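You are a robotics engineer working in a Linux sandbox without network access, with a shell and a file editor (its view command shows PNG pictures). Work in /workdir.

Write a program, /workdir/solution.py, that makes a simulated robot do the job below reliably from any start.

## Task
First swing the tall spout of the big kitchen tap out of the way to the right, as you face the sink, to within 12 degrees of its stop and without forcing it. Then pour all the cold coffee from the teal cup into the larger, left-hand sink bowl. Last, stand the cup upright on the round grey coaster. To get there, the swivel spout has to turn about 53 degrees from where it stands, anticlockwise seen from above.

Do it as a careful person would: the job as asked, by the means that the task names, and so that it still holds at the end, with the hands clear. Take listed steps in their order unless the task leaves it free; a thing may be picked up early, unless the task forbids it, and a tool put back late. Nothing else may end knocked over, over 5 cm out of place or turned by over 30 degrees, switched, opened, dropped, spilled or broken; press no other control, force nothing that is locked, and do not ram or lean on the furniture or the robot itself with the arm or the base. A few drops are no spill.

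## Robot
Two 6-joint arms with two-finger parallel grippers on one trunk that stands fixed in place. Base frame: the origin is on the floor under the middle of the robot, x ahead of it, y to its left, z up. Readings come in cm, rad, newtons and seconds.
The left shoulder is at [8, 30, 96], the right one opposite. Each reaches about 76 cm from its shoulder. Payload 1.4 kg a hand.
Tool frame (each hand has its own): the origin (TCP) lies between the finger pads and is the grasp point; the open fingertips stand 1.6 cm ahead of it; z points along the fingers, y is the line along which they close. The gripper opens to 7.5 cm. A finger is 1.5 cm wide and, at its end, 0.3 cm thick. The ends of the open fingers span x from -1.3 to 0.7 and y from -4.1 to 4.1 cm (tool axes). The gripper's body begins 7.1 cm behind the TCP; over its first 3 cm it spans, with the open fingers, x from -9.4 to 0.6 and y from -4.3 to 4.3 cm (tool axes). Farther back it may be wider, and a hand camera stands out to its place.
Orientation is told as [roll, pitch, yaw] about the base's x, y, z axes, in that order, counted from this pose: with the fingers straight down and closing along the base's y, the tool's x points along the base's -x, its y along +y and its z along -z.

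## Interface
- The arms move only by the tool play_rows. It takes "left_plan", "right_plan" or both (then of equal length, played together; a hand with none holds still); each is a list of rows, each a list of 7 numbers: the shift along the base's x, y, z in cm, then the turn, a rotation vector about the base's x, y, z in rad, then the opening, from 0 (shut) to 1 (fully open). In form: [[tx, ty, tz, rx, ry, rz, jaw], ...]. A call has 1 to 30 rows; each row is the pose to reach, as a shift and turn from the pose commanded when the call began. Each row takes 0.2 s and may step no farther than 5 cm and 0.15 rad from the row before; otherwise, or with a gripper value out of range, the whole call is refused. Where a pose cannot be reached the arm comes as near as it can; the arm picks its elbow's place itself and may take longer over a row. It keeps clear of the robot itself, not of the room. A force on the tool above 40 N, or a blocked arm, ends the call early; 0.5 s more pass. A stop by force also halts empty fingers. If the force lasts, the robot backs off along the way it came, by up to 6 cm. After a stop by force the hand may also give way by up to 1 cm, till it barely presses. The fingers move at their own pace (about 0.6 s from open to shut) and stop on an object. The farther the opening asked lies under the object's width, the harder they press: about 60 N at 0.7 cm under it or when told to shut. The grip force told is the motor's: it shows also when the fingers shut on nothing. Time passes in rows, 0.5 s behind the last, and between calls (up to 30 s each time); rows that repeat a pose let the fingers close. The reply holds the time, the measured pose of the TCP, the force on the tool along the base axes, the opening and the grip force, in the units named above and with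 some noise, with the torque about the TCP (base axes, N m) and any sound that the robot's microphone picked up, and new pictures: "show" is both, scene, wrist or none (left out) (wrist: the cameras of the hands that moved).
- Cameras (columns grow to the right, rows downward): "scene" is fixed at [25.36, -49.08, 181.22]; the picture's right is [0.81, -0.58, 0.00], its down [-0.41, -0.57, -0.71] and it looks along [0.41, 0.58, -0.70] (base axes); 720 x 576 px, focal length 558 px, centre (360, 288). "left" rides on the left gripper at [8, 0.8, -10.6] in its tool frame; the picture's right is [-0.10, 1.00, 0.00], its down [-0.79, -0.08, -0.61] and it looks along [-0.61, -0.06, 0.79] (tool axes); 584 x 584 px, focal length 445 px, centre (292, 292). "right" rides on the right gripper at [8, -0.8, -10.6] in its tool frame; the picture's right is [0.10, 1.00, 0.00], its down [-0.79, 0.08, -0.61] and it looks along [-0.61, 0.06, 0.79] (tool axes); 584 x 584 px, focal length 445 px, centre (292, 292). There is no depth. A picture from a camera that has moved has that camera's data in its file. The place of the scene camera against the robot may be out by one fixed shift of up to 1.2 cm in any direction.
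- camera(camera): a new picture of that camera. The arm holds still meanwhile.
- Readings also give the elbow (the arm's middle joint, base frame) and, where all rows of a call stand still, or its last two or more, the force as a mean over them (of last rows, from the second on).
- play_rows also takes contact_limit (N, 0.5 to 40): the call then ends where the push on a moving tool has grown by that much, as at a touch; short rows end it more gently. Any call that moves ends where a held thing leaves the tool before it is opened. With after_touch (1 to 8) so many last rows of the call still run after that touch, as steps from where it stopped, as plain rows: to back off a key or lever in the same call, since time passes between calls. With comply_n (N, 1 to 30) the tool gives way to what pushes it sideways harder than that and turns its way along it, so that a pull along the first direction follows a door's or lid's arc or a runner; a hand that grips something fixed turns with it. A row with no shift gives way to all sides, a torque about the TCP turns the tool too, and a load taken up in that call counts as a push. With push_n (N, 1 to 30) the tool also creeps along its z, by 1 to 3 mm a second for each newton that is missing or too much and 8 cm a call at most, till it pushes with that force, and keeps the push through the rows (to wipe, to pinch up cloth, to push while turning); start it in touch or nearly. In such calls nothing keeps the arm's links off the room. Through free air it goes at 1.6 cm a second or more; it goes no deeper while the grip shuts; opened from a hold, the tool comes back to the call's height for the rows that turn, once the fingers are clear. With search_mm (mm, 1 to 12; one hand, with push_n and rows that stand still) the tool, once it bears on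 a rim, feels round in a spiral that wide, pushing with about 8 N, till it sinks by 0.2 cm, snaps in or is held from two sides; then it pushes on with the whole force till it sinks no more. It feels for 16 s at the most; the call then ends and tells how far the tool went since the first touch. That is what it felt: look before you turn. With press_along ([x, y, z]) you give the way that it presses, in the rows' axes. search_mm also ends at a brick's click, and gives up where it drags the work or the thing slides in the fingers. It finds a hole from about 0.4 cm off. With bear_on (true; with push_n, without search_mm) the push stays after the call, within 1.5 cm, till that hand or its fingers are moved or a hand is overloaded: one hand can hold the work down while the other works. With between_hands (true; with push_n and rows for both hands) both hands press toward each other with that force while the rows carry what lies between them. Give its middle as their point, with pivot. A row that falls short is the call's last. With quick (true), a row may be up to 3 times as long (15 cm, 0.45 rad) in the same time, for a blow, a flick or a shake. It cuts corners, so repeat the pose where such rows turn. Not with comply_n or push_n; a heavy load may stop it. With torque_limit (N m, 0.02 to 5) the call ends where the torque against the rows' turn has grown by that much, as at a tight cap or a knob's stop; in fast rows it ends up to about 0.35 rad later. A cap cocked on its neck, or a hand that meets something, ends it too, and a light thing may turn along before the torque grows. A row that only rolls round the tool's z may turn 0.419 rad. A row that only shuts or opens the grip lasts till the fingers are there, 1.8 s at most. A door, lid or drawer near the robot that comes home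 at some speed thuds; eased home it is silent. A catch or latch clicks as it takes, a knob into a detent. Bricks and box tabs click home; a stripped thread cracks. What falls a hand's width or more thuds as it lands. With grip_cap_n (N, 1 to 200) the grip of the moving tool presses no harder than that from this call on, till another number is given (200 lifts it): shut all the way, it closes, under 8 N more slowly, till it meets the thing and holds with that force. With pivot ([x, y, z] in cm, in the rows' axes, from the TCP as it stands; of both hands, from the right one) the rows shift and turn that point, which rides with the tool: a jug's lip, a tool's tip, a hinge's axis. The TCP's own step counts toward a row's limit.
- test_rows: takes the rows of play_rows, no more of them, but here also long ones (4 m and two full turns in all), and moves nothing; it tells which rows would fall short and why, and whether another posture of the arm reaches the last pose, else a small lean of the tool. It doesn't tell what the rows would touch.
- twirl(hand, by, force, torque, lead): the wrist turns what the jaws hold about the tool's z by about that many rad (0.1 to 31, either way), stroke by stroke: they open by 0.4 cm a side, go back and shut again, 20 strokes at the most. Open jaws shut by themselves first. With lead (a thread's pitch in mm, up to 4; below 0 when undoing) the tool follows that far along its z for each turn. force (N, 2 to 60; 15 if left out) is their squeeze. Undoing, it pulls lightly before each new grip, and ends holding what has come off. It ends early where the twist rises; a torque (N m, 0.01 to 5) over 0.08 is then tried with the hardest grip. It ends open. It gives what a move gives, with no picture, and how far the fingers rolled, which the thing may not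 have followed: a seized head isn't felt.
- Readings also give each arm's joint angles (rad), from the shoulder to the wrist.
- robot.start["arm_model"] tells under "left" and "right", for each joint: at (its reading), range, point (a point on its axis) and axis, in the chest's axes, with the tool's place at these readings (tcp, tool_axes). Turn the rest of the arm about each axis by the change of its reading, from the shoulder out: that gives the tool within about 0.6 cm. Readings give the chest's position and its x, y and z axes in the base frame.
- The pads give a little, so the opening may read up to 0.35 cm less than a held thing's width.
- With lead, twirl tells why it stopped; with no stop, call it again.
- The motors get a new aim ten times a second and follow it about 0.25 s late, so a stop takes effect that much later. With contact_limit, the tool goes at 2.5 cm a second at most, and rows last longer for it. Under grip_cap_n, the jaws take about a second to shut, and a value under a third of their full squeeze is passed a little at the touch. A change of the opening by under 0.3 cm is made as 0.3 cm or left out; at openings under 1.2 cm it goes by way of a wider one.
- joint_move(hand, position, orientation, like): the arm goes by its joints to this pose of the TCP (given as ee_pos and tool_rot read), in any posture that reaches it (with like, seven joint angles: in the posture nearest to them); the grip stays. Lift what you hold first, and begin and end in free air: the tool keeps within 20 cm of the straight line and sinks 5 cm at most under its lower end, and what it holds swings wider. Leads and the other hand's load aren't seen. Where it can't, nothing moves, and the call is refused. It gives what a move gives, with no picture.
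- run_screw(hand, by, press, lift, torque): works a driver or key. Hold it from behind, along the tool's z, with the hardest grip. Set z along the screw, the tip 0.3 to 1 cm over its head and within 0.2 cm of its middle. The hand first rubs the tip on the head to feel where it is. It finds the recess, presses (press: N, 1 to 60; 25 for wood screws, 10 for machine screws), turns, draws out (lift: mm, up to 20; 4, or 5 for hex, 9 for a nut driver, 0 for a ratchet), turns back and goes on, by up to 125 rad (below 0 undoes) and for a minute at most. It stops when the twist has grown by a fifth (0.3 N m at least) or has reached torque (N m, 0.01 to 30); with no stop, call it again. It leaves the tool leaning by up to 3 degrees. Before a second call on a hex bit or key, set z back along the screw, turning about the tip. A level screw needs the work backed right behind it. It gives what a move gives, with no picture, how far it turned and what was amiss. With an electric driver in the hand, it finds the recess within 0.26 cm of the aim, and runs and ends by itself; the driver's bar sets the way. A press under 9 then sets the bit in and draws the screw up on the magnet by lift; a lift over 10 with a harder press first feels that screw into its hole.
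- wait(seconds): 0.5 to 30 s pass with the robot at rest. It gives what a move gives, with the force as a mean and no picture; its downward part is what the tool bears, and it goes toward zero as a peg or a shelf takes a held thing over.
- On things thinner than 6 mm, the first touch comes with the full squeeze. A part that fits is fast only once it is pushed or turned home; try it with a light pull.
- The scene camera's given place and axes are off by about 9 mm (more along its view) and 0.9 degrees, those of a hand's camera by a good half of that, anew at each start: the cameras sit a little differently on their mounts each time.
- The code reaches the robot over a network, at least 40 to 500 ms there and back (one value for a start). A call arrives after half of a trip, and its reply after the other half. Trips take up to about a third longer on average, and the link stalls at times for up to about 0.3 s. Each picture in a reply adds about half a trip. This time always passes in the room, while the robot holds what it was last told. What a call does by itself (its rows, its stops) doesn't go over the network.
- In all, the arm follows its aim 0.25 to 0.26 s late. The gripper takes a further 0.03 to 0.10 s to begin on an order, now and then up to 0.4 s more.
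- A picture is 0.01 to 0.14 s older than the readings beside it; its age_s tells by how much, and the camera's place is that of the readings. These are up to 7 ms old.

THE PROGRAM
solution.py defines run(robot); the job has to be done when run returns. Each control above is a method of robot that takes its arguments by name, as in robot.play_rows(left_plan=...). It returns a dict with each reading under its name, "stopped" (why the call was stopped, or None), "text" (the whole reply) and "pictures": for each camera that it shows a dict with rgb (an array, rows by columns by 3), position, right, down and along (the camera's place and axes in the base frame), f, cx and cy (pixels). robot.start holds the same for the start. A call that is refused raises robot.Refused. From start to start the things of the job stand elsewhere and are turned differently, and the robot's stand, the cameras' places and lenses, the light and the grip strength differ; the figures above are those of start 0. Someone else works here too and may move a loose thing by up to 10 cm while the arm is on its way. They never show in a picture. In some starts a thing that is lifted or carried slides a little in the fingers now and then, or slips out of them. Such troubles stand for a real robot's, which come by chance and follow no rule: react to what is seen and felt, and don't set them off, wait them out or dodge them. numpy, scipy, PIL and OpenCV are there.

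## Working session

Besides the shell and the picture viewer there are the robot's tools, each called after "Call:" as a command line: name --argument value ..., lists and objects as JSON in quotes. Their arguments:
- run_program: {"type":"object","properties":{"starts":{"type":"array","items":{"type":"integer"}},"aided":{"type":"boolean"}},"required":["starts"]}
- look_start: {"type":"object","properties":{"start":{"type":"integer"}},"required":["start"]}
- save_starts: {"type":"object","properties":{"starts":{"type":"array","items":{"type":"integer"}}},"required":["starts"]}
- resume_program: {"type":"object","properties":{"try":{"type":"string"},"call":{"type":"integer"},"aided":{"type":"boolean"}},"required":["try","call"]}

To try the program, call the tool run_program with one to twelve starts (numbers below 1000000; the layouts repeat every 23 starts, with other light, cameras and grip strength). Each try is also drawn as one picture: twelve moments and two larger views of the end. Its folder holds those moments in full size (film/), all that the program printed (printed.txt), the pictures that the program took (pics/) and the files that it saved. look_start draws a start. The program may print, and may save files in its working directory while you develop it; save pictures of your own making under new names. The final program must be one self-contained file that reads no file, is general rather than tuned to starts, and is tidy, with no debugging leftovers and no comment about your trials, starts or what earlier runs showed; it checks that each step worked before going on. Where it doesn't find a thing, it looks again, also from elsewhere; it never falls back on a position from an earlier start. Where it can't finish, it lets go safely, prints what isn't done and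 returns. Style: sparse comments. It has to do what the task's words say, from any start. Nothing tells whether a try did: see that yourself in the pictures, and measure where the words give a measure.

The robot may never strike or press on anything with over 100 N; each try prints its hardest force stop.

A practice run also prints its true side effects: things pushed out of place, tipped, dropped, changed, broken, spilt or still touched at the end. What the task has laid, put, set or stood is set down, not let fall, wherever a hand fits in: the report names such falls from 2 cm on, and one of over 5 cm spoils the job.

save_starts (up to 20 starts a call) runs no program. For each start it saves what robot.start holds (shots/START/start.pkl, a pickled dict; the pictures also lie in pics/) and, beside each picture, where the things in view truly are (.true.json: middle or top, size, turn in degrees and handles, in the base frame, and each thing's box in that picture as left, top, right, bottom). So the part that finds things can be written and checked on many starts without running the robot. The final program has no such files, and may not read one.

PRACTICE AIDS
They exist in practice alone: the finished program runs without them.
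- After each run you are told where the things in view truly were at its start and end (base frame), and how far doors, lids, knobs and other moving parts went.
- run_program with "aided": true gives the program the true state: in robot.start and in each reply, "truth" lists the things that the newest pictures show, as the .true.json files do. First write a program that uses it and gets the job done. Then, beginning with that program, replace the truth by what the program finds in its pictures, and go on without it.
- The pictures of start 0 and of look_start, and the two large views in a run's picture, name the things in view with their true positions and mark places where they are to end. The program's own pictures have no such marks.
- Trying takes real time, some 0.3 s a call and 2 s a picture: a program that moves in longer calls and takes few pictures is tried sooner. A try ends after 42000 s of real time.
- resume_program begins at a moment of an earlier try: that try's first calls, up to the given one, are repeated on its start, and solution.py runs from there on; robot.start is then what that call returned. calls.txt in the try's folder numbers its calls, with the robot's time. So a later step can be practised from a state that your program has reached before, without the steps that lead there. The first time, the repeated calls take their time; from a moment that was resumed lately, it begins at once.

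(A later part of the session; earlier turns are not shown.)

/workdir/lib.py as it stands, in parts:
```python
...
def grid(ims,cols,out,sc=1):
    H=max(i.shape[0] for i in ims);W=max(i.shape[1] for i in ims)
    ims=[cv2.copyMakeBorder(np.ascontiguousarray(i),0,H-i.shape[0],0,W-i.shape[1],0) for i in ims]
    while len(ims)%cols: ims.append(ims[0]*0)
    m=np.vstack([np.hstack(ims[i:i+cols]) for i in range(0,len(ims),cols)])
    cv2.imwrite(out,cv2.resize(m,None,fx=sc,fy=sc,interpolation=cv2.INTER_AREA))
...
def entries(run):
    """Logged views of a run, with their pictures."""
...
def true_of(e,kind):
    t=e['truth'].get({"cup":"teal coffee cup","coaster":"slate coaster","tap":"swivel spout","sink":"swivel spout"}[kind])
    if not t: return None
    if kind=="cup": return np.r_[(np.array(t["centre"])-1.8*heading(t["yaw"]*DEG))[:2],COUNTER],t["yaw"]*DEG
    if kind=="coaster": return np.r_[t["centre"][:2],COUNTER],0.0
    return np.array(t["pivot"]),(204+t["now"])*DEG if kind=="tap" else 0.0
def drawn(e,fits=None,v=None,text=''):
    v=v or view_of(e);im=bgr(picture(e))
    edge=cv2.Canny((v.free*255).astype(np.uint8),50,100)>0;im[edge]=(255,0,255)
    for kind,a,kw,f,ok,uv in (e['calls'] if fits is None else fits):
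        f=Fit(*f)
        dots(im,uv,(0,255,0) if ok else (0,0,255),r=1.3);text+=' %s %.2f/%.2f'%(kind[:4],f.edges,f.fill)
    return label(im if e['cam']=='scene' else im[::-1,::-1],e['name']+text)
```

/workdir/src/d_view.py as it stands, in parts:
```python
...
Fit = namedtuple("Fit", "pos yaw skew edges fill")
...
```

Call:
run_program --starts '[49,57,61,63,65,67]' --aided true

```text
start 49: the program ran to its end; ended at 242 s after 135 calls; force stops 0; side effects: none; picture: runs/012_start49/film.png
truly, at the start (base frame, cm): swivel spout middle [89.0, -13.7, 113.7], turned to -35.0 degrees (shut -49.0, open 21.0); teal coffee cup middle [61.1, 21.4, 95.8], turned 64.0 degrees; sink middle [69.3, -6.6, 77.5], turned -90.0 degrees; slate coaster middle [47.7, 34.3, 91.8], turned -64.0 degrees; cutlery drawer middle [64.6, 42.3, 77.7], slid to 0.0 (shut 0.0, open 44.5)
truly, at the end (base frame, cm): swivel spout middle [90.9, -20.9, 113.7], turned to 16.2 degrees (shut -49.0, open 21.0); teal coffee cup middle [47.9, 33.8, 96.4], turned 38.0 degrees; sink middle [69.3, -6.6, 77.5], turned -90.0 degrees; slate coaster middle [47.8, 34.3, 91.8], turned -64.0 degrees; blue sponge middle [65.0, -28.7, 88.9]
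truly, parts that move: swivel spout turns from -49 (shut) to 21 (open) degrees: -35 at the start, -35 to 16.2 on the way, 16.2 at the end; cutlery drawer slides from 0 (shut) to 445 (open) mm: 0 at the start, 0 to 0 on the way, 0 at the end; tap lever turns from 0 (shut) to 48 (open) degrees: 0 at the start, 0 to 0 on the way, 0 at the end; hand soap pump slides from 0 (shut) to 12 (open) mm: -0 at the start, -0 to -0 on the way, -0 at the end; counter soap pump slides from 0 (shut) to 13 (open) mm: -0 at the start, -0 to -0 on the way, -0 at the end
The spout has been swung by about 51 degrees.
FAULT coaster aim [3.8 5.8 0. ]
FAULT cup aim [-3.6 -1.2  0. ]
   STOPPED 47 stopped in row 8 (left hand): the held thing left the tool; the commanded pose is now the measured one
Taking the cup anew: stopped in row 8 (left hand): the held thing left the tool; the commanded pose is now the measured one
Taking the cup anew: the cup has slid in the fingers
The cup has been tipped by about 111 degrees over the big bowl.
FAULT scene
The cup stands on the coaster.

start 57: the program ran to its end; ended at 212 s after 92 calls; force stops 0; side effects: none; picture: runs/012_start57/film.png
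truly, at the start (base frame, cm): swivel spout middle [79.0, 11.3, 113.7], turned to -35.0 degrees (shut -49.0, open 21.0); teal coffee cup middle [49.2, 46.5, 95.8], turned 63.0 degrees; sink middle [59.3, 18.4, 77.5], turned -90.0 degrees; slate coaster middle [33.4, 58.8, 91.8], turned -86.0 degrees; blue sponge middle [55.0, -3.7, 88.9]; sink stopper middle [51.0, 27.0, 69.4], turned -90.0 degrees; fork middle [63.8, 39.8, 102.6], turned -90.0 degrees; fork middle [62.3, 42.7, 102.4], turned 90.0 degrees; fork middle [65.3, 39.9, 102.5], turned -90.0 degrees; dessert spoon middle [64.8, -38.4, 100.8], turned 92.0 degrees; disposer plate middle [56.7, -19.3, 59.4], turned to 0.0 degrees (shut 0.0, open 360.0); dessert spoon middle [66.2, -38.4, 100.8], turned 93.0 degrees; pink rag middle [43.9, -49.1, 92.2], its own corners [[47.6, -37.6, 92.0], [56.3, -46.9, 91.8], [44.2, -62.6, 91.9], [30.7, -48.0, 91.9]], 86% lying open; dessert spoon middle [67.7, -38.4, 100.8], turned 93.0 degrees; red serving spoon middle [66.7, 43.5, 106.4], turned 103.0 degrees; dessert spoon middle [69.1, -38.4, 100.8], turned 94.0 degrees
truly, at the end (base frame, cm): swivel spout middle [81.0, 4.0, 113.7], turned to 17.4 degrees (shut -49.0, open 21.0); teal coffee cup middle [35.1, 59.2, 96.4], turned 33.0 degrees; sink middle [59.3, 18.4, 77.5], turned -90.0 degrees; slate coaster middle [33.4, 59.0, 91.8], turned -87.0 degrees; pink rag middle [43.9, -49.1, 92.2], its own corners [[47.6, -37.6, 92.0], [56.3, -46.9, 91.8], [44.2, -62.6, 91.9], [30.7, -48.0, 91.9]], 86% lying open; fork middle [62.3, 42.7, 102.4], turned 90.0 degrees; fork middle [63.8, 39.8, 102.6], turned -90.0 degrees; dessert spoon middle [64.8, -38.4, 100.8], turned 92.0 degrees; fork middle [65.3, 39.9, 102.5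], turned -90.0 degrees; dessert spoon middle [66.2, -38.4, 100.8], turned 93.0 degrees; clean sign magnet middle [30.3, -50.5, 72.5], turned -90.0 degrees; dessert spoon middle [67.7, -38.4, 100.8], turned 93.0 degrees; red serving spoon middle [66.7, 43.5, 106.4], turned 103.0 degrees; blue sponge middle [55.0, -3.7, 88.9]; dessert spoon middle [69.1, -38.4, 100.8], turned 94.0 degrees
truly, parts that move: swivel spout turns from -49 (shut) to 21 (open) degrees: -35 at the start, -35 to 17.4 on the way, 17.4 at the end; disposer plate turns from 0 (shut) to 360 (open) degrees: 0 at the start, 0 to 0 on the way, 0 at the end; cutlery drawer slides from 0 (shut) to 445 (open) mm: 0 at the start, 0 to 0 on the way, 0 at the end; tap lever turns from 0 (shut) to 48 (open) degrees: 0 at the start, 0 to 0 on the way, 0 at the end; hand soap pump slides from 0 (shut) to 12 (open) mm: -0 at the start, -0 to -0 on the way, -0 at the end; counter soap pump slides from 0 (shut) to 13 (open) mm: -0 at the start, -0 to -0 on the way, -0 at the end
The spout has been swung by about 52 degrees.
FAULT coaster aim [-0.5  5.4  0. ]
FAULT cup aim [-4.9  4.2  0. ]
The cup has been tipped by about 111 degrees over the big bowl.
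The cup stands on the coaster.

start 61: the program ran to its end; ended at 152 s after 70 calls; force stops 0; side effects: none; picture: runs/012_start61/film.png
truly, at the start (base frame, cm): swivel spout middle [89.0, -8.7, 113.7], turned to -35.0 degrees (shut -49.0, open 21.0); teal coffee cup middle [61.1, 30.9, 95.8], turned -48.0 degrees; sink middle [69.3, -1.6, 77.5], turned -90.0 degrees; slate coaster middle [46.6, 35.0, 91.8], turned 100.0 degrees; blue sponge middle [65.0, -23.7, 88.9]; cutlery drawer middle [64.6, 47.3, 77.7], slid to 0.0 (shut 0.0, open 44.5); sink stopper middle [61.0, 7.0, 69.4], turned -90.0 degrees; fork middle [72.3, 22.7, 102.4], turned 90.0 degrees
truly, at the end (base frame, cm): swivel spout middle [91.1, -16.1, 113.7], turned to 18.0 degrees (shut -49.0, open 21.0); teal coffee cup middle [51.4, 31.0, 96.0], turned -29.0 degrees; sink middle [69.3, -1.6, 77.5], turned -90.0 degrees; slate coaster middle [46.6, 35.0, 91.8], turned 100.0 degrees; blue sponge middle [65.0, -23.7, 88.9]
truly, parts that move: swivel spout turns from -49 (shut) to 21 (open) degrees: -35 at the start, -35 to 18 on the way, 18 at the end; cutlery drawer slides from 0 (shut) to 445 (open) mm: 0 at the start, 0 to 0 on the way, 0 at the end; tap lever turns from 0 (shut) to 48 (open) degrees: 0 at the start, 0 to 0 on the way, 0 at the end; hand soap pump slides from 0 (shut) to 12 (open) mm: -0 at the start, -0 to -0 on the way, -0 at the end; counter soap pump slides from 0 (shut) to 13 (open) mm: -0 at the start, -0 to -0 on the way, -0 at the end; filter tap lever turns from 0 (shut) to 50 (open) degrees: -0 at the start, -0 to -0 on the way, -0 at the end
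The spout has been swung by about 53 degrees.
FAULT coaster aim [ 2.2 -2.9  0. ]
FAULT cup aim [-8.4  2.8  0. ]
The cup has been tipped by about 111 degrees over the big bowl.
The cup stands on the coaster.

start 63: the program ran to its end; ended at 181 s after 93 calls; force stops 0; side effects: none; picture: runs/012_start63/film.png
truly, at the start (base frame, cm): swivel spout middle [84.0, -13.7, 113.7], turned to -35.0 degrees (shut -49.0, open 21.0); teal coffee cup middle [50.7, 21.5, 95.8], turned 82.0 degrees; sink middle [64.3, -6.6, 77.5], turned -90.0 degrees; slate coaster middle [51.1, 34.8, 91.8], turned 17.0 degrees; blue sponge middle [60.0, -28.7, 88.9]; sink stopper middle [56.0, 2.0, 69.4], turned -90.0 degrees; fork middle [68.8, 14.8, 102.6], turned -90.0 degrees; fork middle [70.3, 14.9, 102.5], turned -90.0 degrees; cutlery drawer middle [59.6, 42.3, 77.7], slid to 0.0 (shut 0.0, open 44.5)
truly, at the end (base frame, cm): swivel spout middle [85.8, -20.7, 113.7], turned to 14.8 degrees (shut -49.0, open 21.0); teal coffee cup middle [51.6, 36.6, 96.4], turned 108.0 degrees; sink middle [64.3, -6.6, 77.5], turned -90.0 degrees; slate coaster middle [51.2, 34.8, 91.8], turned 16.0 degrees; blue sponge middle [60.0, -28.7, 88.9]; fork middle [67.3, 17.7, 102.4], turned 90.0 degrees; green bowl middle [70.1, 32.1, 99.6], turned -91.0 degrees; fork middle [68.8, 14.8, 102.6], turned -90.0 degrees; cutlery drawer middle [59.6, 42.3, 77.7], slid to 0.0 (shut 0.0, open 44.5)
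truly, parts that move: swivel spout turns from -49 (shut) to 21 (open) degrees: -35 at the start, -35.7 to 14.8 on the way, 14.8 at the end; cutlery drawer slides from 0 (shut) to 445 (open) mm: 0 at the start, 0 to 0 on the way, 0 at the end; tap lever turns from 0 (shut) to 48 (open) degrees: 0 at the start, 0 to 0 on the way, 0 at the end; hand soap pump slides from 0 (shut) to 12 (open) mm: -0 at the start, -0 to -0 on the way, -0 at the end; counter soap pump slides from 0 (shut) to 13 (open) mm: -0 at the start, -0 to -0 on the way, -0 at the end
The spout has been swung by about 50 degrees.
FAULT coaster aim [2.6 1.3 0. ]
FAULT cup aim [-5.8  1.8  0. ]
The cup has been tipped by about 109 degrees over the big bowl.
The cup stands on the coaster.

start 65: the program ran to its end; ended at 184 s after 102 calls; force stops 0; side effects: none; picture: runs/012_start65/film.png
truly, at the start (base frame, cm): swivel spout middle [84.0, -13.7, 113.7], turned to -35.0 degrees (shut -49.0, open 21.0); teal coffee cup middle [57.4, 25.0, 95.8], turned -103.0 degrees; sink middle [64.3, -6.6, 77.5], turned -90.0 degrees; slate coaster middle [38.1, 20.6, 91.8], turned 173.0 degrees; blue sponge middle [60.0, -28.7, 88.9]; sink stopper middle [56.0, 2.0, 69.4], turned -90.0 degrees; cutlery drawer middle [59.6, 42.3, 77.7], slid to 0.0 (shut 0.0, open 44.5); green bowl middle [70.1, 32.1, 99.6], turned -91.0 degrees; fork middle [68.8, 14.8, 102.6], turned -90.0 degrees; fork middle [70.3, 14.9, 102.5], turned -90.0 degrees
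truly, at the end (base frame, cm): swivel spout middle [85.8, -20.7, 113.7], turned to 14.7 degrees (shut -49.0, open 21.0); teal coffee cup middle [39.2, 18.7, 96.4], turned -94.0 degrees; sink middle [64.3, -6.6, 77.5], turned -90.0 degrees; slate coaster middle [38.1, 20.6, 91.8], turned 173.0 degrees; blue sponge middle [60.0, -28.7, 88.9]; fork middle [67.3, 17.7, 102.4], turned 90.0 degrees; green bowl middle [70.1, 32.1, 99.6], turned -91.0 degrees; fork middle [68.8, 14.8, 102.6], turned -90.0 degrees
truly, parts that move: swivel spout turns from -49 (shut) to 21 (open) degrees: -35 at the start, -35.9 to 14.7 on the way, 14.7 at the end; cutlery drawer slides from 0 (shut) to 445 (open) mm: 0 at the start, 0 to 0 on the way, 0 at the end; tap lever turns from 0 (shut) to 48 (open) degrees: 0 at the start, 0 to 0 on the way, 0 at the end; hand soap pump slides from 0 (shut) to 12 (open) mm: -0 at the start, -0 to -0 on the way, -0 at the end; counter soap pump slides from 0 (shut) to 13 (open) mm: -0 at the start, -0 to -0 on the way, -0 at the end
The spout has been swung by about 50 degrees.
FAULT coaster aim [ 4.3 -3.3  0. ]
FAULT cup aim [-5.7 -5.7  0. ]
The cup has been tipped by about 112 degrees over the big bowl.
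The cup stands on the coaster.

start 67: the program ran to its end; ended at 204 s after 96 calls; force stops 0; side effects: none; picture: runs/012_start67/film.png
truly, at the start (base frame, cm): swivel spout middle [79.0, 11.3, 113.7], turned to -35.0 degrees (shut -49.0, open 21.0); teal coffee cup middle [50.2, 48.1, 95.8], turned -24.0 degrees; sink middle [59.3, 18.4, 77.5], turned -90.0 degrees; slate coaster middle [33.1, 59.7, 91.8], turned -178.0 degrees; blue sponge middle [55.0, -3.7, 88.9]; sink stopper middle [51.0, 27.0, 69.4], turned -90.0 degrees; fork middle [63.8, 39.8, 102.6], turned -90.0 degrees; fork middle [62.3, 42.7, 102.4], turned 90.0 degrees; fork middle [65.3, 39.9, 102.5], turned -90.0 degrees; dessert spoon middle [64.8, -38.4, 100.8], turned 92.0 degrees; disposer plate middle [56.7, -19.3, 59.4], turned to 0.0 degrees (shut 0.0, open 360.0); dessert spoon middle [66.2, -38.4, 100.8], turned 93.0 degrees; red serving spoon middle [66.7, 43.5, 106.4], turned 103.0 degrees; pink rag middle [43.9, -49.1, 92.2], its own corners [[47.6, -37.6, 92.0], [56.3, -46.9, 91.8], [44.2, -62.6, 91.9], [30.7, -48.0, 91.9]], 86% lying open; dessert spoon middle [67.7, -38.4, 100.8], turned 93.0 degrees; dessert spoon middle [69.1, -38.4, 100.8], turned 94.0 degrees
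truly, at the end (base frame, cm): swivel spout middle [81.0, 4.0, 113.7], turned to 16.9 degrees (shut -49.0, open 21.0); teal coffee cup middle [34.9, 58.1, 96.4], turned -27.0 degrees; sink middle [59.3, 18.4, 77.5], turned -90.0 degrees; slate coaster middle [33.3, 59.8, 91.8], turned -177.0 degrees; pink rag middle [43.9, -49.1, 92.2], its own corners [[47.6, -37.6, 92.0], [56.3, -46.9, 91.8], [44.2, -62.6, 91.9], [30.7, -48.0, 91.9]], 86% lying open; fork middle [62.3, 42.7, 102.4], turned 90.0 degrees; fork middle [63.8, 39.8, 102.6], turned -90.0 degrees; dessert spoon middle [64.8, -38.4, 100.8], turned 92.0 degrees; fork middle [65.3, 39.9, 102.5], turned -90.0 degrees; dessert spoon middle [66.2, -38.4, 100.8], turned 93.0 degrees; clean sign magnet middle [30.3, -50.5, 72.5], turned -90.0 degrees; dessert spoon middle [67.7, -38.4, 100.8], turned 93.0 degrees; red serving spoon middle [66.7, 43.5, 106.4], turned 103.0 degrees; dessert spoon middle [69.1, -38.4, 100.8], turned 94.0 degrees; blue sponge middle [55.0, -3.7, 88.9]
truly, parts that move: swivel spout turns from -49 (shut) to 21 (open) degrees: -35 at the start, -35.2 to 16.9 on the way, 16.9 at the end; disposer plate turns from 0 (shut) to 360 (open) degrees: 0 at the start, 0 to 0 on the way, 0 at the end; cutlery drawer slides from 0 (shut) to 445 (open) mm: 0 at the start, 0 to 0 on the way, 0 at the end; tap lever turns from 0 (shut) to 48 (open) degrees: 0 at the start, 0 to 0 on the way, 0 at the end; hand soap pump slides from 0 (shut) to 12 (open) mm: -0 at the start, -0 to -0 on the way, -0 at the end; counter soap pump slides from 0 (shut) to 13 (open) mm: -0 at the start, -0 to -0 on the way, -0 at the end; filter tap lever turns from 0 (shut) to 50 (open) degrees: -0 at the start, -0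 to -0 on the way, -0 at the end
The spout has been swung by about 52 degrees.
FAULT coaster aim [2.3 3.1 0. ]
FAULT cup aim [-3.3  2.2  0. ]
The cup has been tipped by about 110 degrees over the big bowl.
The cup stands on the coaster.
```

```bash
cd /workdir && python - <<'E'
from lib import *
ims=[]
for r in sorted(glob.glob('runs/012_*')):
    for e in entries(r):
        if 'off_coaster' in e['who']:
            tc,tk=true_of(e,'cup')[0],true_of(e,'coaster')[0]
            fs={c[0]:Fit(*c[3]) for c in e['calls']}
            print(e['name'],'true rel',(tk-tc)[:2],'tilt',e['truth']['teal coffee cup']['tilt'],[(c[0],c[4],(Fit(*c[3]).pos-fs['cup'].pos)[:2].round(1).tolist(),round(float(c[3][3]),2),round(float(c[3][4]),2)) for c in e['calls'][1:]])
            ims.append(drawn(e)[160:560,92:492])
grid(ims,4,'v/a.png',0.85)
E
```

```text
012/49#102 true rel [-3.71 -4.68] tilt 8 [('covered', False, [0.5, 0.2], 0.27, -0.33), ('coaster', False, [-4.2, -4.1], 0.22, 0.29)]
012/49#104 true rel [-3.71 -4.68] tilt 8 [('covered', False, [1.2, -2.0], 0.01, 0.49), ('coaster', False, [15.0, -7.2], 0.3, 0.08)]
012/49#106 true rel [-3.71 -4.68] tilt 8 [('covered', False, [-0.1, 1.7], 0.18, -0.14), ('coaster', False, [-0.5, 4.3], 0.08, 0.21)]
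012/49#133 true rel [1.32 1.61] tilt 0 [('covered', True, [0.1, 0.9], 0.48, 0.56)]
012/57#69 true rel [ 0.29 -5.8 ] tilt 8 [('covered', False, [0.1, 0.4], 0.36, 0.07), ('coaster', True, [0.2, -6.3], 0.67, 0.59)]
012/57#90 true rel [-0.19  0.78] tilt 0 [('covered', True, [-0.3, 0.3], 0.73, 0.7)]
012/61#68 true rel [-3.23  3.13] tilt 13 [('covered', True, [-0.1, -0.3], 0.51, 0.37)]
012/63#67 true rel [-3.1  -0.97] tilt 0 [('covered', True, [-2.3, -1.0], 0.79, 0.51)]
012/63#91 true rel [-0.96 -0.09] tilt 0 [('covered', True, [-0.8, -0.2], 0.84, 0.51)]
012/65#67 true rel [-4.87  3.83] tilt 7 [('covered', False, [0.3, -0.4], 0.16, 0.47), ('coaster', False, [1.7, -10.8], 0.27, 0.42)]
012/65#69 true rel [-4.87  3.83] tilt 7 [('covered', False, [0.3, -0.4], 0.14, 0.45), ('coaster', False, [3.8, -16.4], 0.34, 0.26)]
012/65#71 true rel [-4.87  3.83] tilt 7 [('covered', False, [0.2, -0.4], 0.27, 0.37), ('coaster', False, [-4.4, 4.3], 0.28, 0.2)]
012/65#100 true rel [-1.23  0.1 ] tilt 0 [('covered', True, [-1.1, 0.3], 0.77, 0.6)]
012/67#68 true rel [-2.31 -4.26] tilt 12 [('covered', False, [0.3, 0.4], 0.29, -0.18), ('coaster', False, [-1.6, -3.8], 0.32, 0.33)]
012/67#70 true rel [-2.31 -4.26] tilt 12 [('covered', False, [-0.4, 0.4], 0.22, 0.06), ('coaster', False, [-3.0, -5.1], 0.12, 0.14)]
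012/67#72 true rel [-2.31 -4.26] tilt 12 [('covered', False, [-0.1, 0.5], 0.28, -0.17), ('coaster', True, [-2.0, -4.5], 0.51, 0.38)]
012/67#94 true rel [0.   0.88] tilt 0 [('covered', True, [-0.2, 0.6], 0.58, 0.43)]
```

View /workdir/v/a.png

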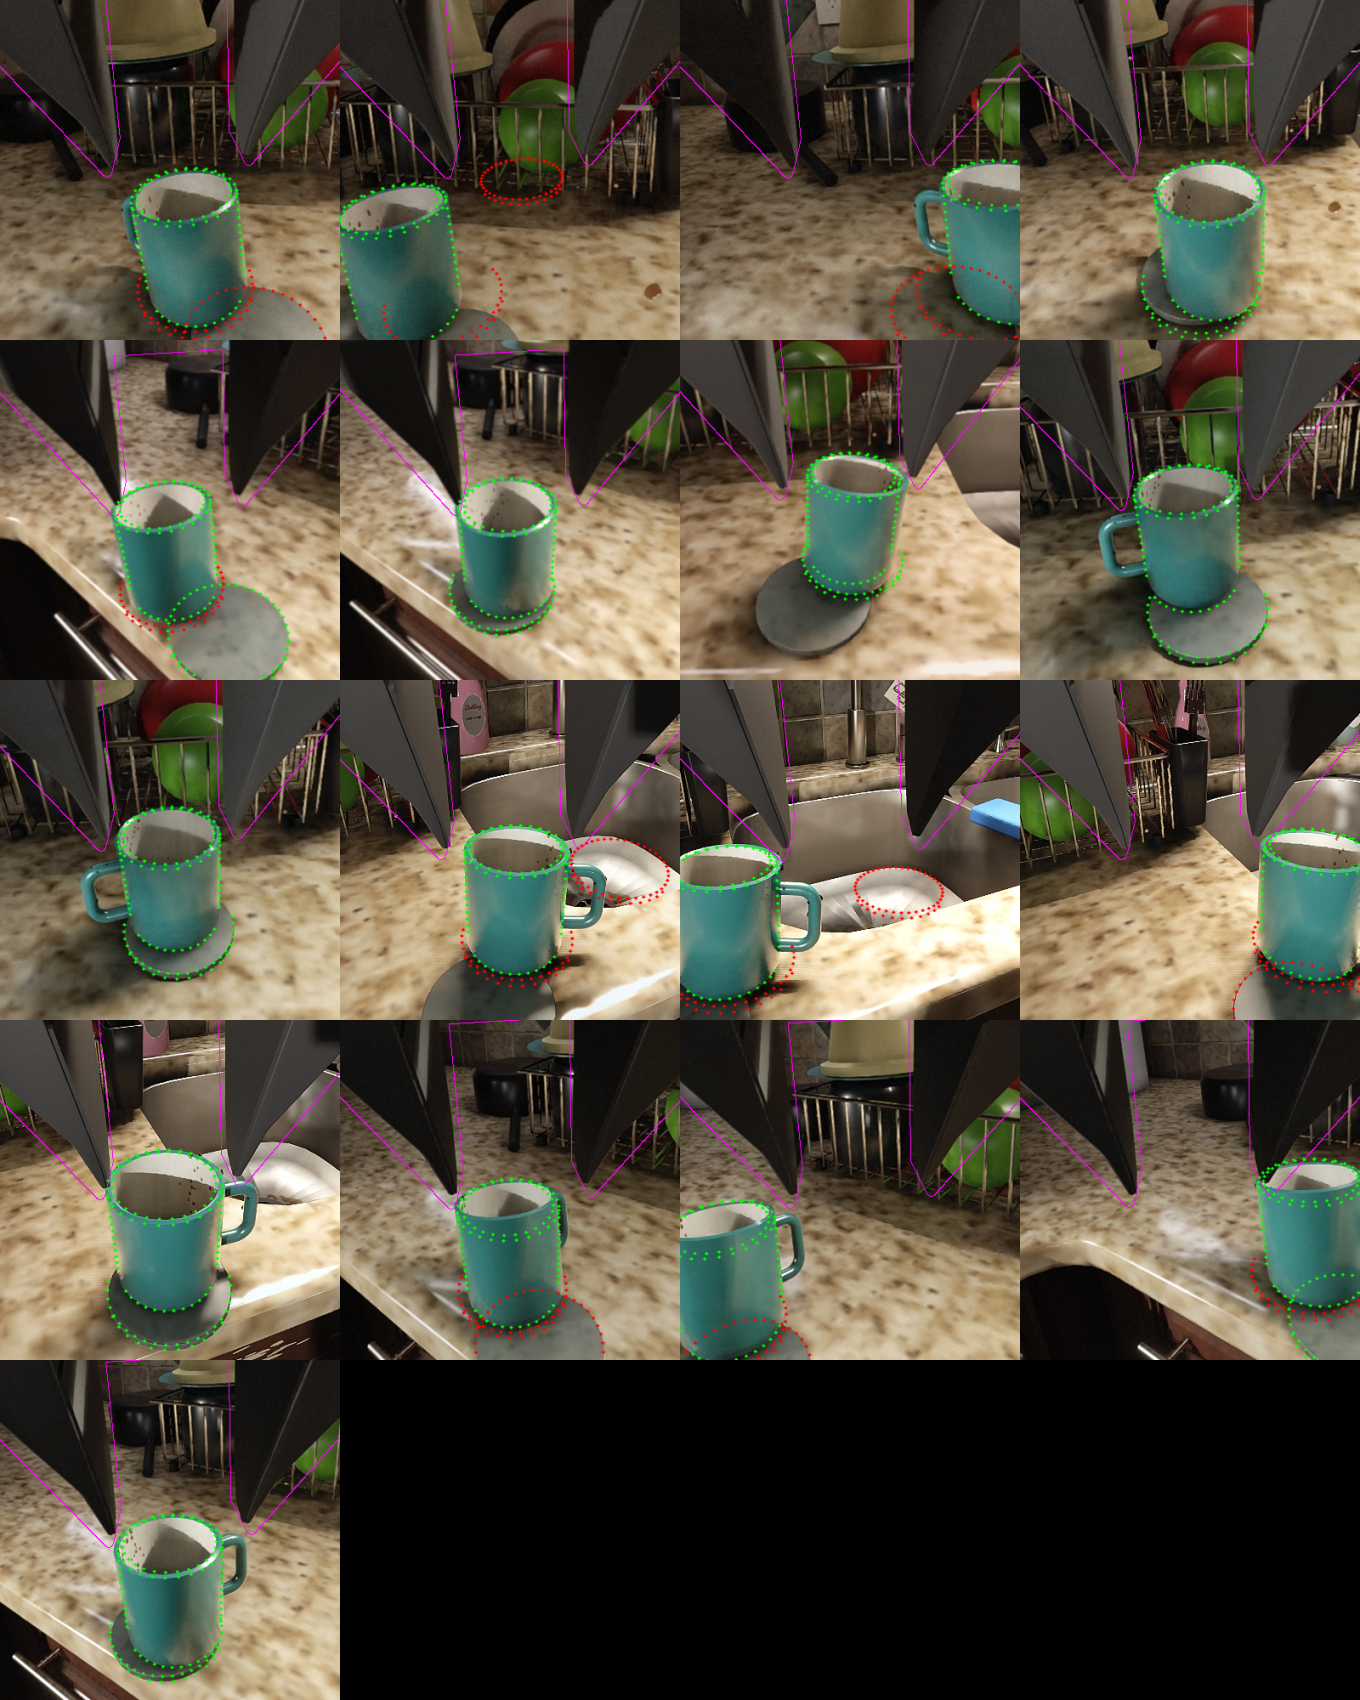

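```bash
cd /workdir && wc -l src/* && cat src/a_head.py src/b_arm.py src/c_models.py
```

```text
   53 src/a_head.py
  145 src/b_arm.py
   70 src/c_models.py
  154 src/d_view.py
  134 src/e_find.py
  106 src/edges.py
  499 src/f_job.py
   40 src/faults.txt
   75 src/kin.py
  143 src/shim.py
 1419 total
"""Swing the tap's spout aside, empty the teal cup into the big bowl, stand the cup on the coaster."""
import copy
import itertools
from collections import namedtuple

import cv2
import numpy as np
from scipy.spatial.transform import Rotation

# Lengths in cm, angles in rad, forces in N.
DEG = np.pi / 180
UP = np.array([0.0, 0.0, 1.0])
SIDE = {"left": 1.0, "right": -1.0}

COUNTER = 91.5
SPOUT_REACH, SPOUT_GRIP_HEIGHT = 24.5, 19.6
BOWL_FROM_TAP = np.array([-28.2, 8.7, 0.0])
CUP_RADIUS, CUP_HEIGHT, CUP_WALL = 3.7, 8.5, 0.4
COASTER_RADIUS, COASTER_HEIGHT = 4.5, 0.6

Pose = namedtuple("Pose", "pos axes")


def turn(vector):
    return Rotation.from_rotvec(np.asarray(vector, float)).as_matrix()


def rotvec(matrix):
    return Rotation.from_matrix(matrix).as_rotvec()


def about(axis, angle):
    return turn(angle * np.eye(3)["xyz".index(axis)])


def heading(angle):
    return np.array([np.cos(angle), np.sin(angle), 0.0])


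def bearing(vector):
    return np.arctan2(vector[1], vector[0])


def wrap(angle):
    return (angle + np.pi) % (2 * np.pi) - np.pi


def unit(v):
    return v / (np.linalg.norm(v, axis=-1, keepdims=True) + 1e-9)


def apart(a, b):
    return np.hypot(a[0] - b[0], a[1] - b[1])


# ---------------------------------------------------------------- arms

TOOL_DOWN = np.diag([-1.0, 1.0, -1.0])
FULL_OPENING = 7.5
UPPER_ARM, FOREARM, FOREARM_BEND, WRIST_LINK = 26.4, 25.22, 0.2403, 7.38
WRIST_IN_TOOL = np.array([-4.35, 0.0, -16.66])
JOINT_LOW = np.array([-2.55, -1.5, 0.48, -1.51, -1.51, -2.04])
JOINT_HIGH = np.array([2.55, 2.03, 3.02, 1.51, 1.51, 2.04])
STIFFNESS = np.array([80.0, 80.0, 80.0, 10.0, 10.0, 10.0]) * 100
STICTION = np.array([0.15, 0.7, 0.7, 0.45, 0.25, 0.15]) * DEG


class Stopped(Exception):
    """The robot ended a move early."""


def tool(yaw, lean, roll=0.0):
    """Tool axes: facing yaw, leaning forward from straight down, rolled about the fingers."""
    return about("z", yaw) @ about("y", -lean) @ TOOL_DOWN @ about("z", roll)


def chain(a, b):
    return Pose(a.pos + a.axes @ b.pos, a.axes @ b.axes)


def inverse(a):
    return Pose(-a.pos @ a.axes, a.axes.T)


def shifted(a, shift):
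    return Pose(a.pos + shift, a.axes)


def between(a, b, t):
    return Pose(a.pos + t * (b.pos - a.pos), turn(t * rotvec(b.axes @ a.axes.T)) @ a.axes)


def rows_needed(a, b, step, swing):
    return max(np.linalg.norm(b.pos - a.pos) / step, np.linalg.norm(rotvec(b.axes @ a.axes.T)) / swing)


class Arm:
    """Moves one arm, allowing for the sag and friction of its soft joints."""

    def __init__(self, robot, hand):
        self.robot, self.hand = robot, hand
        self.root = np.array([6.0, 30.0 * SIDE[hand], 96.0])
        self.load, self.load_at = 0.0, np.zeros(3)
        self.mount = np.zeros(3)
        self.read(robot.start)
        self.jaw = self.width
        self.restart(0.0)

    def read(self, reply):
        axes = Rotation.from_euler("xyz", reply[self.hand + "_tool_rot"]).as_matrix() @ TOOL_DOWN
        self.pose = Pose(np.array(reply[self.hand + "_ee_pos"], float), axes)
        self.width = reply[self.hand + "_gripper_width"]

    def restart(self, drag):
        """Takes the commanded pose anew from the measured one."""
        self.aim, self.angles = self.pose, self.joints(self.pose)[0]
        self.trim, self.drag = np.zeros(6), np.zeros(6) + drag
        self.sent = self.forward(self.angles + self.drag * STICTION)

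    def azimuth(self, point):
        return bearing(point - self.root)

    def forward(self, q):
        """Joints: azimuth, shoulder, elbow, wrist pitch, wrist yaw, roll."""
        slopes = np.array([q[1], q[1] + q[2] - FOREARM_BEND, q[1] + q[2] + q[3]])
        links = np.array([UPPER_ARM, FOREARM, WRIST_LINK])
        wrist = np.array([2.0 + links @ np.sin(slopes), 0.0, links @ np.cos(slopes)])
        swing = about("z", q[0])
        axes = swing @ about("y", slopes[2] - np.pi) @ about("x", q[4]) @ TOOL_DOWN @ about("z", q[5])
        return Pose(self.root + swing @ wrist - axes @ WRIST_IN_TOOL, axes)

    def joints(self, pose):
        """Elbow-up joints for a pose or the nearest one in reach, and the room left to the nearest limit."""
        wrist = pose.pos + pose.axes @ WRIST_IN_TOOL - self.root
        local = about("z", -bearing(wrist)) @ pose.axes
        yaw = np.arcsin(np.clip(local[1, 2], -1, 1))
        pitch = np.pi + wrap(np.arctan2(local[0, 2], local[2, 2]) - np.pi)
        rest = (about("y", pitch - np.pi) @ about("x", yaw) @ TOOL_DOWN).T @ local
        out = np.hypot(wrist[0], wrist[1]) - 2.0 - WRIST_LINK * np.sin(pitch)
        rise = wrist[2] - WRIST_LINK * np.cos(pitch)
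        cosine = (out ** 2 + rise ** 2 - UPPER_ARM ** 2 - FOREARM ** 2) / (2 * UPPER_ARM * FOREARM)
        elbow = np.clip(np.arccos(np.clip(cosine, -1, 1)) + FOREARM_BEND, JOINT_LOW[2], JOINT_HIGH[2])
        bend = elbow - FOREARM_BEND
        shoulder = np.arctan2(out, rise) - np.arctan2(FOREARM * np.sin(bend), UPPER_ARM + FOREARM * np.cos(bend))
        q = np.array([bearing(wrist), shoulder, elbow, pitch - shoulder - elbow, yaw, bearing(rest[:, 0])])
        return q, min((q - JOINT_LOW).min(), (JOINT_HIGH - q).min())

    def reaches(self, *poses):
        return all(self.joints(pose)[1] > 0.08 for pose in poses)

    def sag(self, q):
        """Turn of each joint that holds the load up."""
        nudged = [self.forward(q + 1e-3 * e) for e in np.vstack([np.zeros(6), np.eye(6)])] if self.load else []
        heights = np.array([(pose.pos + pose.axes @ self.load_at)[2] for pose in nudged] or [0.0] * 7)
        return self.load * (heights[1:] - heights[0]) / 1e-3 / STIFFNESS

    def command(self, pose):
        q = self.joints(pose)[0]
        self.drag = np.clip(self.drag + (q - self.angles) / (0.5 * DEG), -1, 1)
        self.trim = self.trim * np.exp(-np.abs(q - self.angles).max() / (20 * DEG))
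        self.angles = q
        return self.forward(np.clip(q + self.sag(q) + self.drag * STICTION + self.trim, JOINT_LOW, JOINT_HIGH))

    def play(self, poses, load=None, **options):
        """Passes through the poses, a row each; the expected load changes evenly on the way."""
        path = [self.sent]
        for pose, self.load in zip(poses, np.linspace(self.load, self.load if load is None else load, len(poses) + 1)[1:]):
            start, goal = path[-1], self.command(pose)
            n = int(rows_needed(start, goal, 4.8, 0.14)) + 1
            path += [between(start, goal, (k + 1) / n) for k in range(n)]
        path.append(path[-1])
        self.aim = poses[-1]
        for part in np.array_split(np.arange(1, len(path)), (len(path) + 28) // 30):
            rows = [np.r_[path[k].pos - self.sent.pos, rotvec(path[k].axes @ self.sent.axes.T),
                          min(1.0, self.jaw / FULL_OPENING)].tolist() for k in part]
            reply = self.robot.play_rows(**{self.hand + "_plan": rows}, **options)
            self.sent = path[part[-1]]
            self.read(reply)
            if reply["stopped"]:
                self.restart(0.0)
                raise Stopped(reply["stopped"])

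    def move(self, goal, step=3.0, swing=0.1, **options):
        """A straight move that starts and ends softly."""
        n = int(1.5 * rows_needed(self.aim, goal, step, swing)) + 2
        self.play([between(self.aim, goal, (1 - np.cos(np.pi * (k + 1) / n)) / 2) for k in range(n)], **options)

    def settle(self, tolerance=0.45):
        """Trims the command till the tool is read where it is meant to be; the trim fades as the arm moves on."""
        for _ in range(3):
            if rows_needed(self.pose, self.aim, tolerance, 4 * tolerance * DEG) < 1:
                break
            self.trim = np.clip(self.trim + 0.8 * (self.angles - self.joints(self.pose)[0]), -5 * DEG, 5 * DEG)
            self.play([self.aim])

    def grip(self, opening, rows=4, **options):
        self.jaw = opening
        self.play([self.aim] * rows, **options)


# ---------------------------------------------------------------- shapes

def outline(points, radius=0.0, weight=1.0):
    """Edge rows: point, tangent, signed tube radius, weight."""
    points = np.asarray(points, float)
    rows = np.zeros((len(points), 8))
    rows[:, :3], rows[:, 3:6] = points, unit(np.gradient(points, axis=0))
    rows[:, 6], rows[:, 7] = radius, weight
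    return rows


def tube(points, radius, weight=1.0):
    return np.vstack([outline(points, radius, weight), outline(points, -np.asarray(radius), weight)])


def line(a, b, n):
    return np.linspace(a, b, 2 * n + 1)[1::2]


def arc(radius, z, n, middle=0.0, half=np.pi):
    a = line(middle - half, middle + half, n)
    return np.stack([radius * np.cos(a), radius * np.sin(a), np.full(n, z)], 1)


def rounded_box(x0, x1, y0, y1, z, corner, n):
    ring = arc(corner, z, 4 * n)
    ring[:, 0] += np.where(ring[:, 0] > 0, x1 - corner, x0 + corner)
    ring[:, 1] += np.where(ring[:, 1] > 0, y1 - corner, y0 + corner)
    sides = [line(ring[k * n - 1], ring[k * n % (4 * n)], n // 2) for k in range(1, 5)]
    return np.vstack([outline(part) for part in np.split(ring, 4) + sides])


def moved(rows, pos, axes):
    out = rows.copy()
    out[:, :3], out[:, 3:6] = rows[:, :3] @ axes.T + pos, rows[:, 3:6] @ axes.T
    return out


def tap_edges():
    """The tap over its pivot, with the spout along x."""
    a = line(0, np.pi, 24)
    bow = np.stack([SPOUT_REACH / 2 * (1 - np.cos(a)), 0 * a, 26.9 + 10.25 * np.sin(a)], 1)
    return np.vstack([tube(line([0, 0, 1.5], [0, 0, 12.3], 8), 1.95), tube(line([0, 0, 13], [0, 0, 27], 10), 1.04),
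                      tube(bow, 1.04), outline(arc(1.6, 17.45, 12) + [SPOUT_REACH, 0, 0]),
                      tube(line([SPOUT_REACH, 0, 25.8], [SPOUT_REACH, 0, 17.45], 12), line(1.12, 1.63, 12), 1.5)])


def sink_edges():
    """Both bowls and the tap's foot, from the tap's pivot; x points to the wall."""
    return np.vstack([rounded_box(-49.5, -6.7, -12.2, 29.7, -4, 12, 10), rounded_box(-49.5, -11.8, -42.7, -14.6, -4, 9, 6),
                      outline(line([-49.8, 20, 0], [-49.8, -33, 0], 16)), outline(line([-58.2, 40, -1], [-58.2, -40, -1], 16)),
                      tube(line([0, 0, 1.5], [0, 0, 12.3], 6), 1.95), tube(line([0, 0, 13], [0, 0, 27], 6), 1.04)])


def finger_edges(width):
    """Both fingers in the tool frame."""
    rows = []
    for side in (1, -1):
        for a, b, n in (((0.85, 0.14, 1.4), (0.85, 0.64, -1.45), 6), ((0.85, 0.64, -1.45), (0.85, 1.7, -4), 12),
                        ((-0.55, 0, 1.4), (-3.52, 0, -2.8), 14), ((0.85, 0.17, 1.4), (0.85, 0.17, -4.5), 8)):
            rows.append(outline((line(a, b, n) + [0, width / 2, 0]) * [1, side, 1]))
    return np.vstack(rows)


def gripper_hulls(width):
    finger = np.array([[0.9, 0.3, 1.6], [-0.6, 0, 1.6], [0.9, 0.7, -1.4], [0.9, 2.6, -6], [0.9, 0, -7], [-7, 0, -7]])
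    finger = finger + [0, width / 2, 0]
    return finger, finger * [1, -1, 1], np.array([[0.9, y, z] for y in (-7, 7) for z in (-6.1, -9.5)])
```

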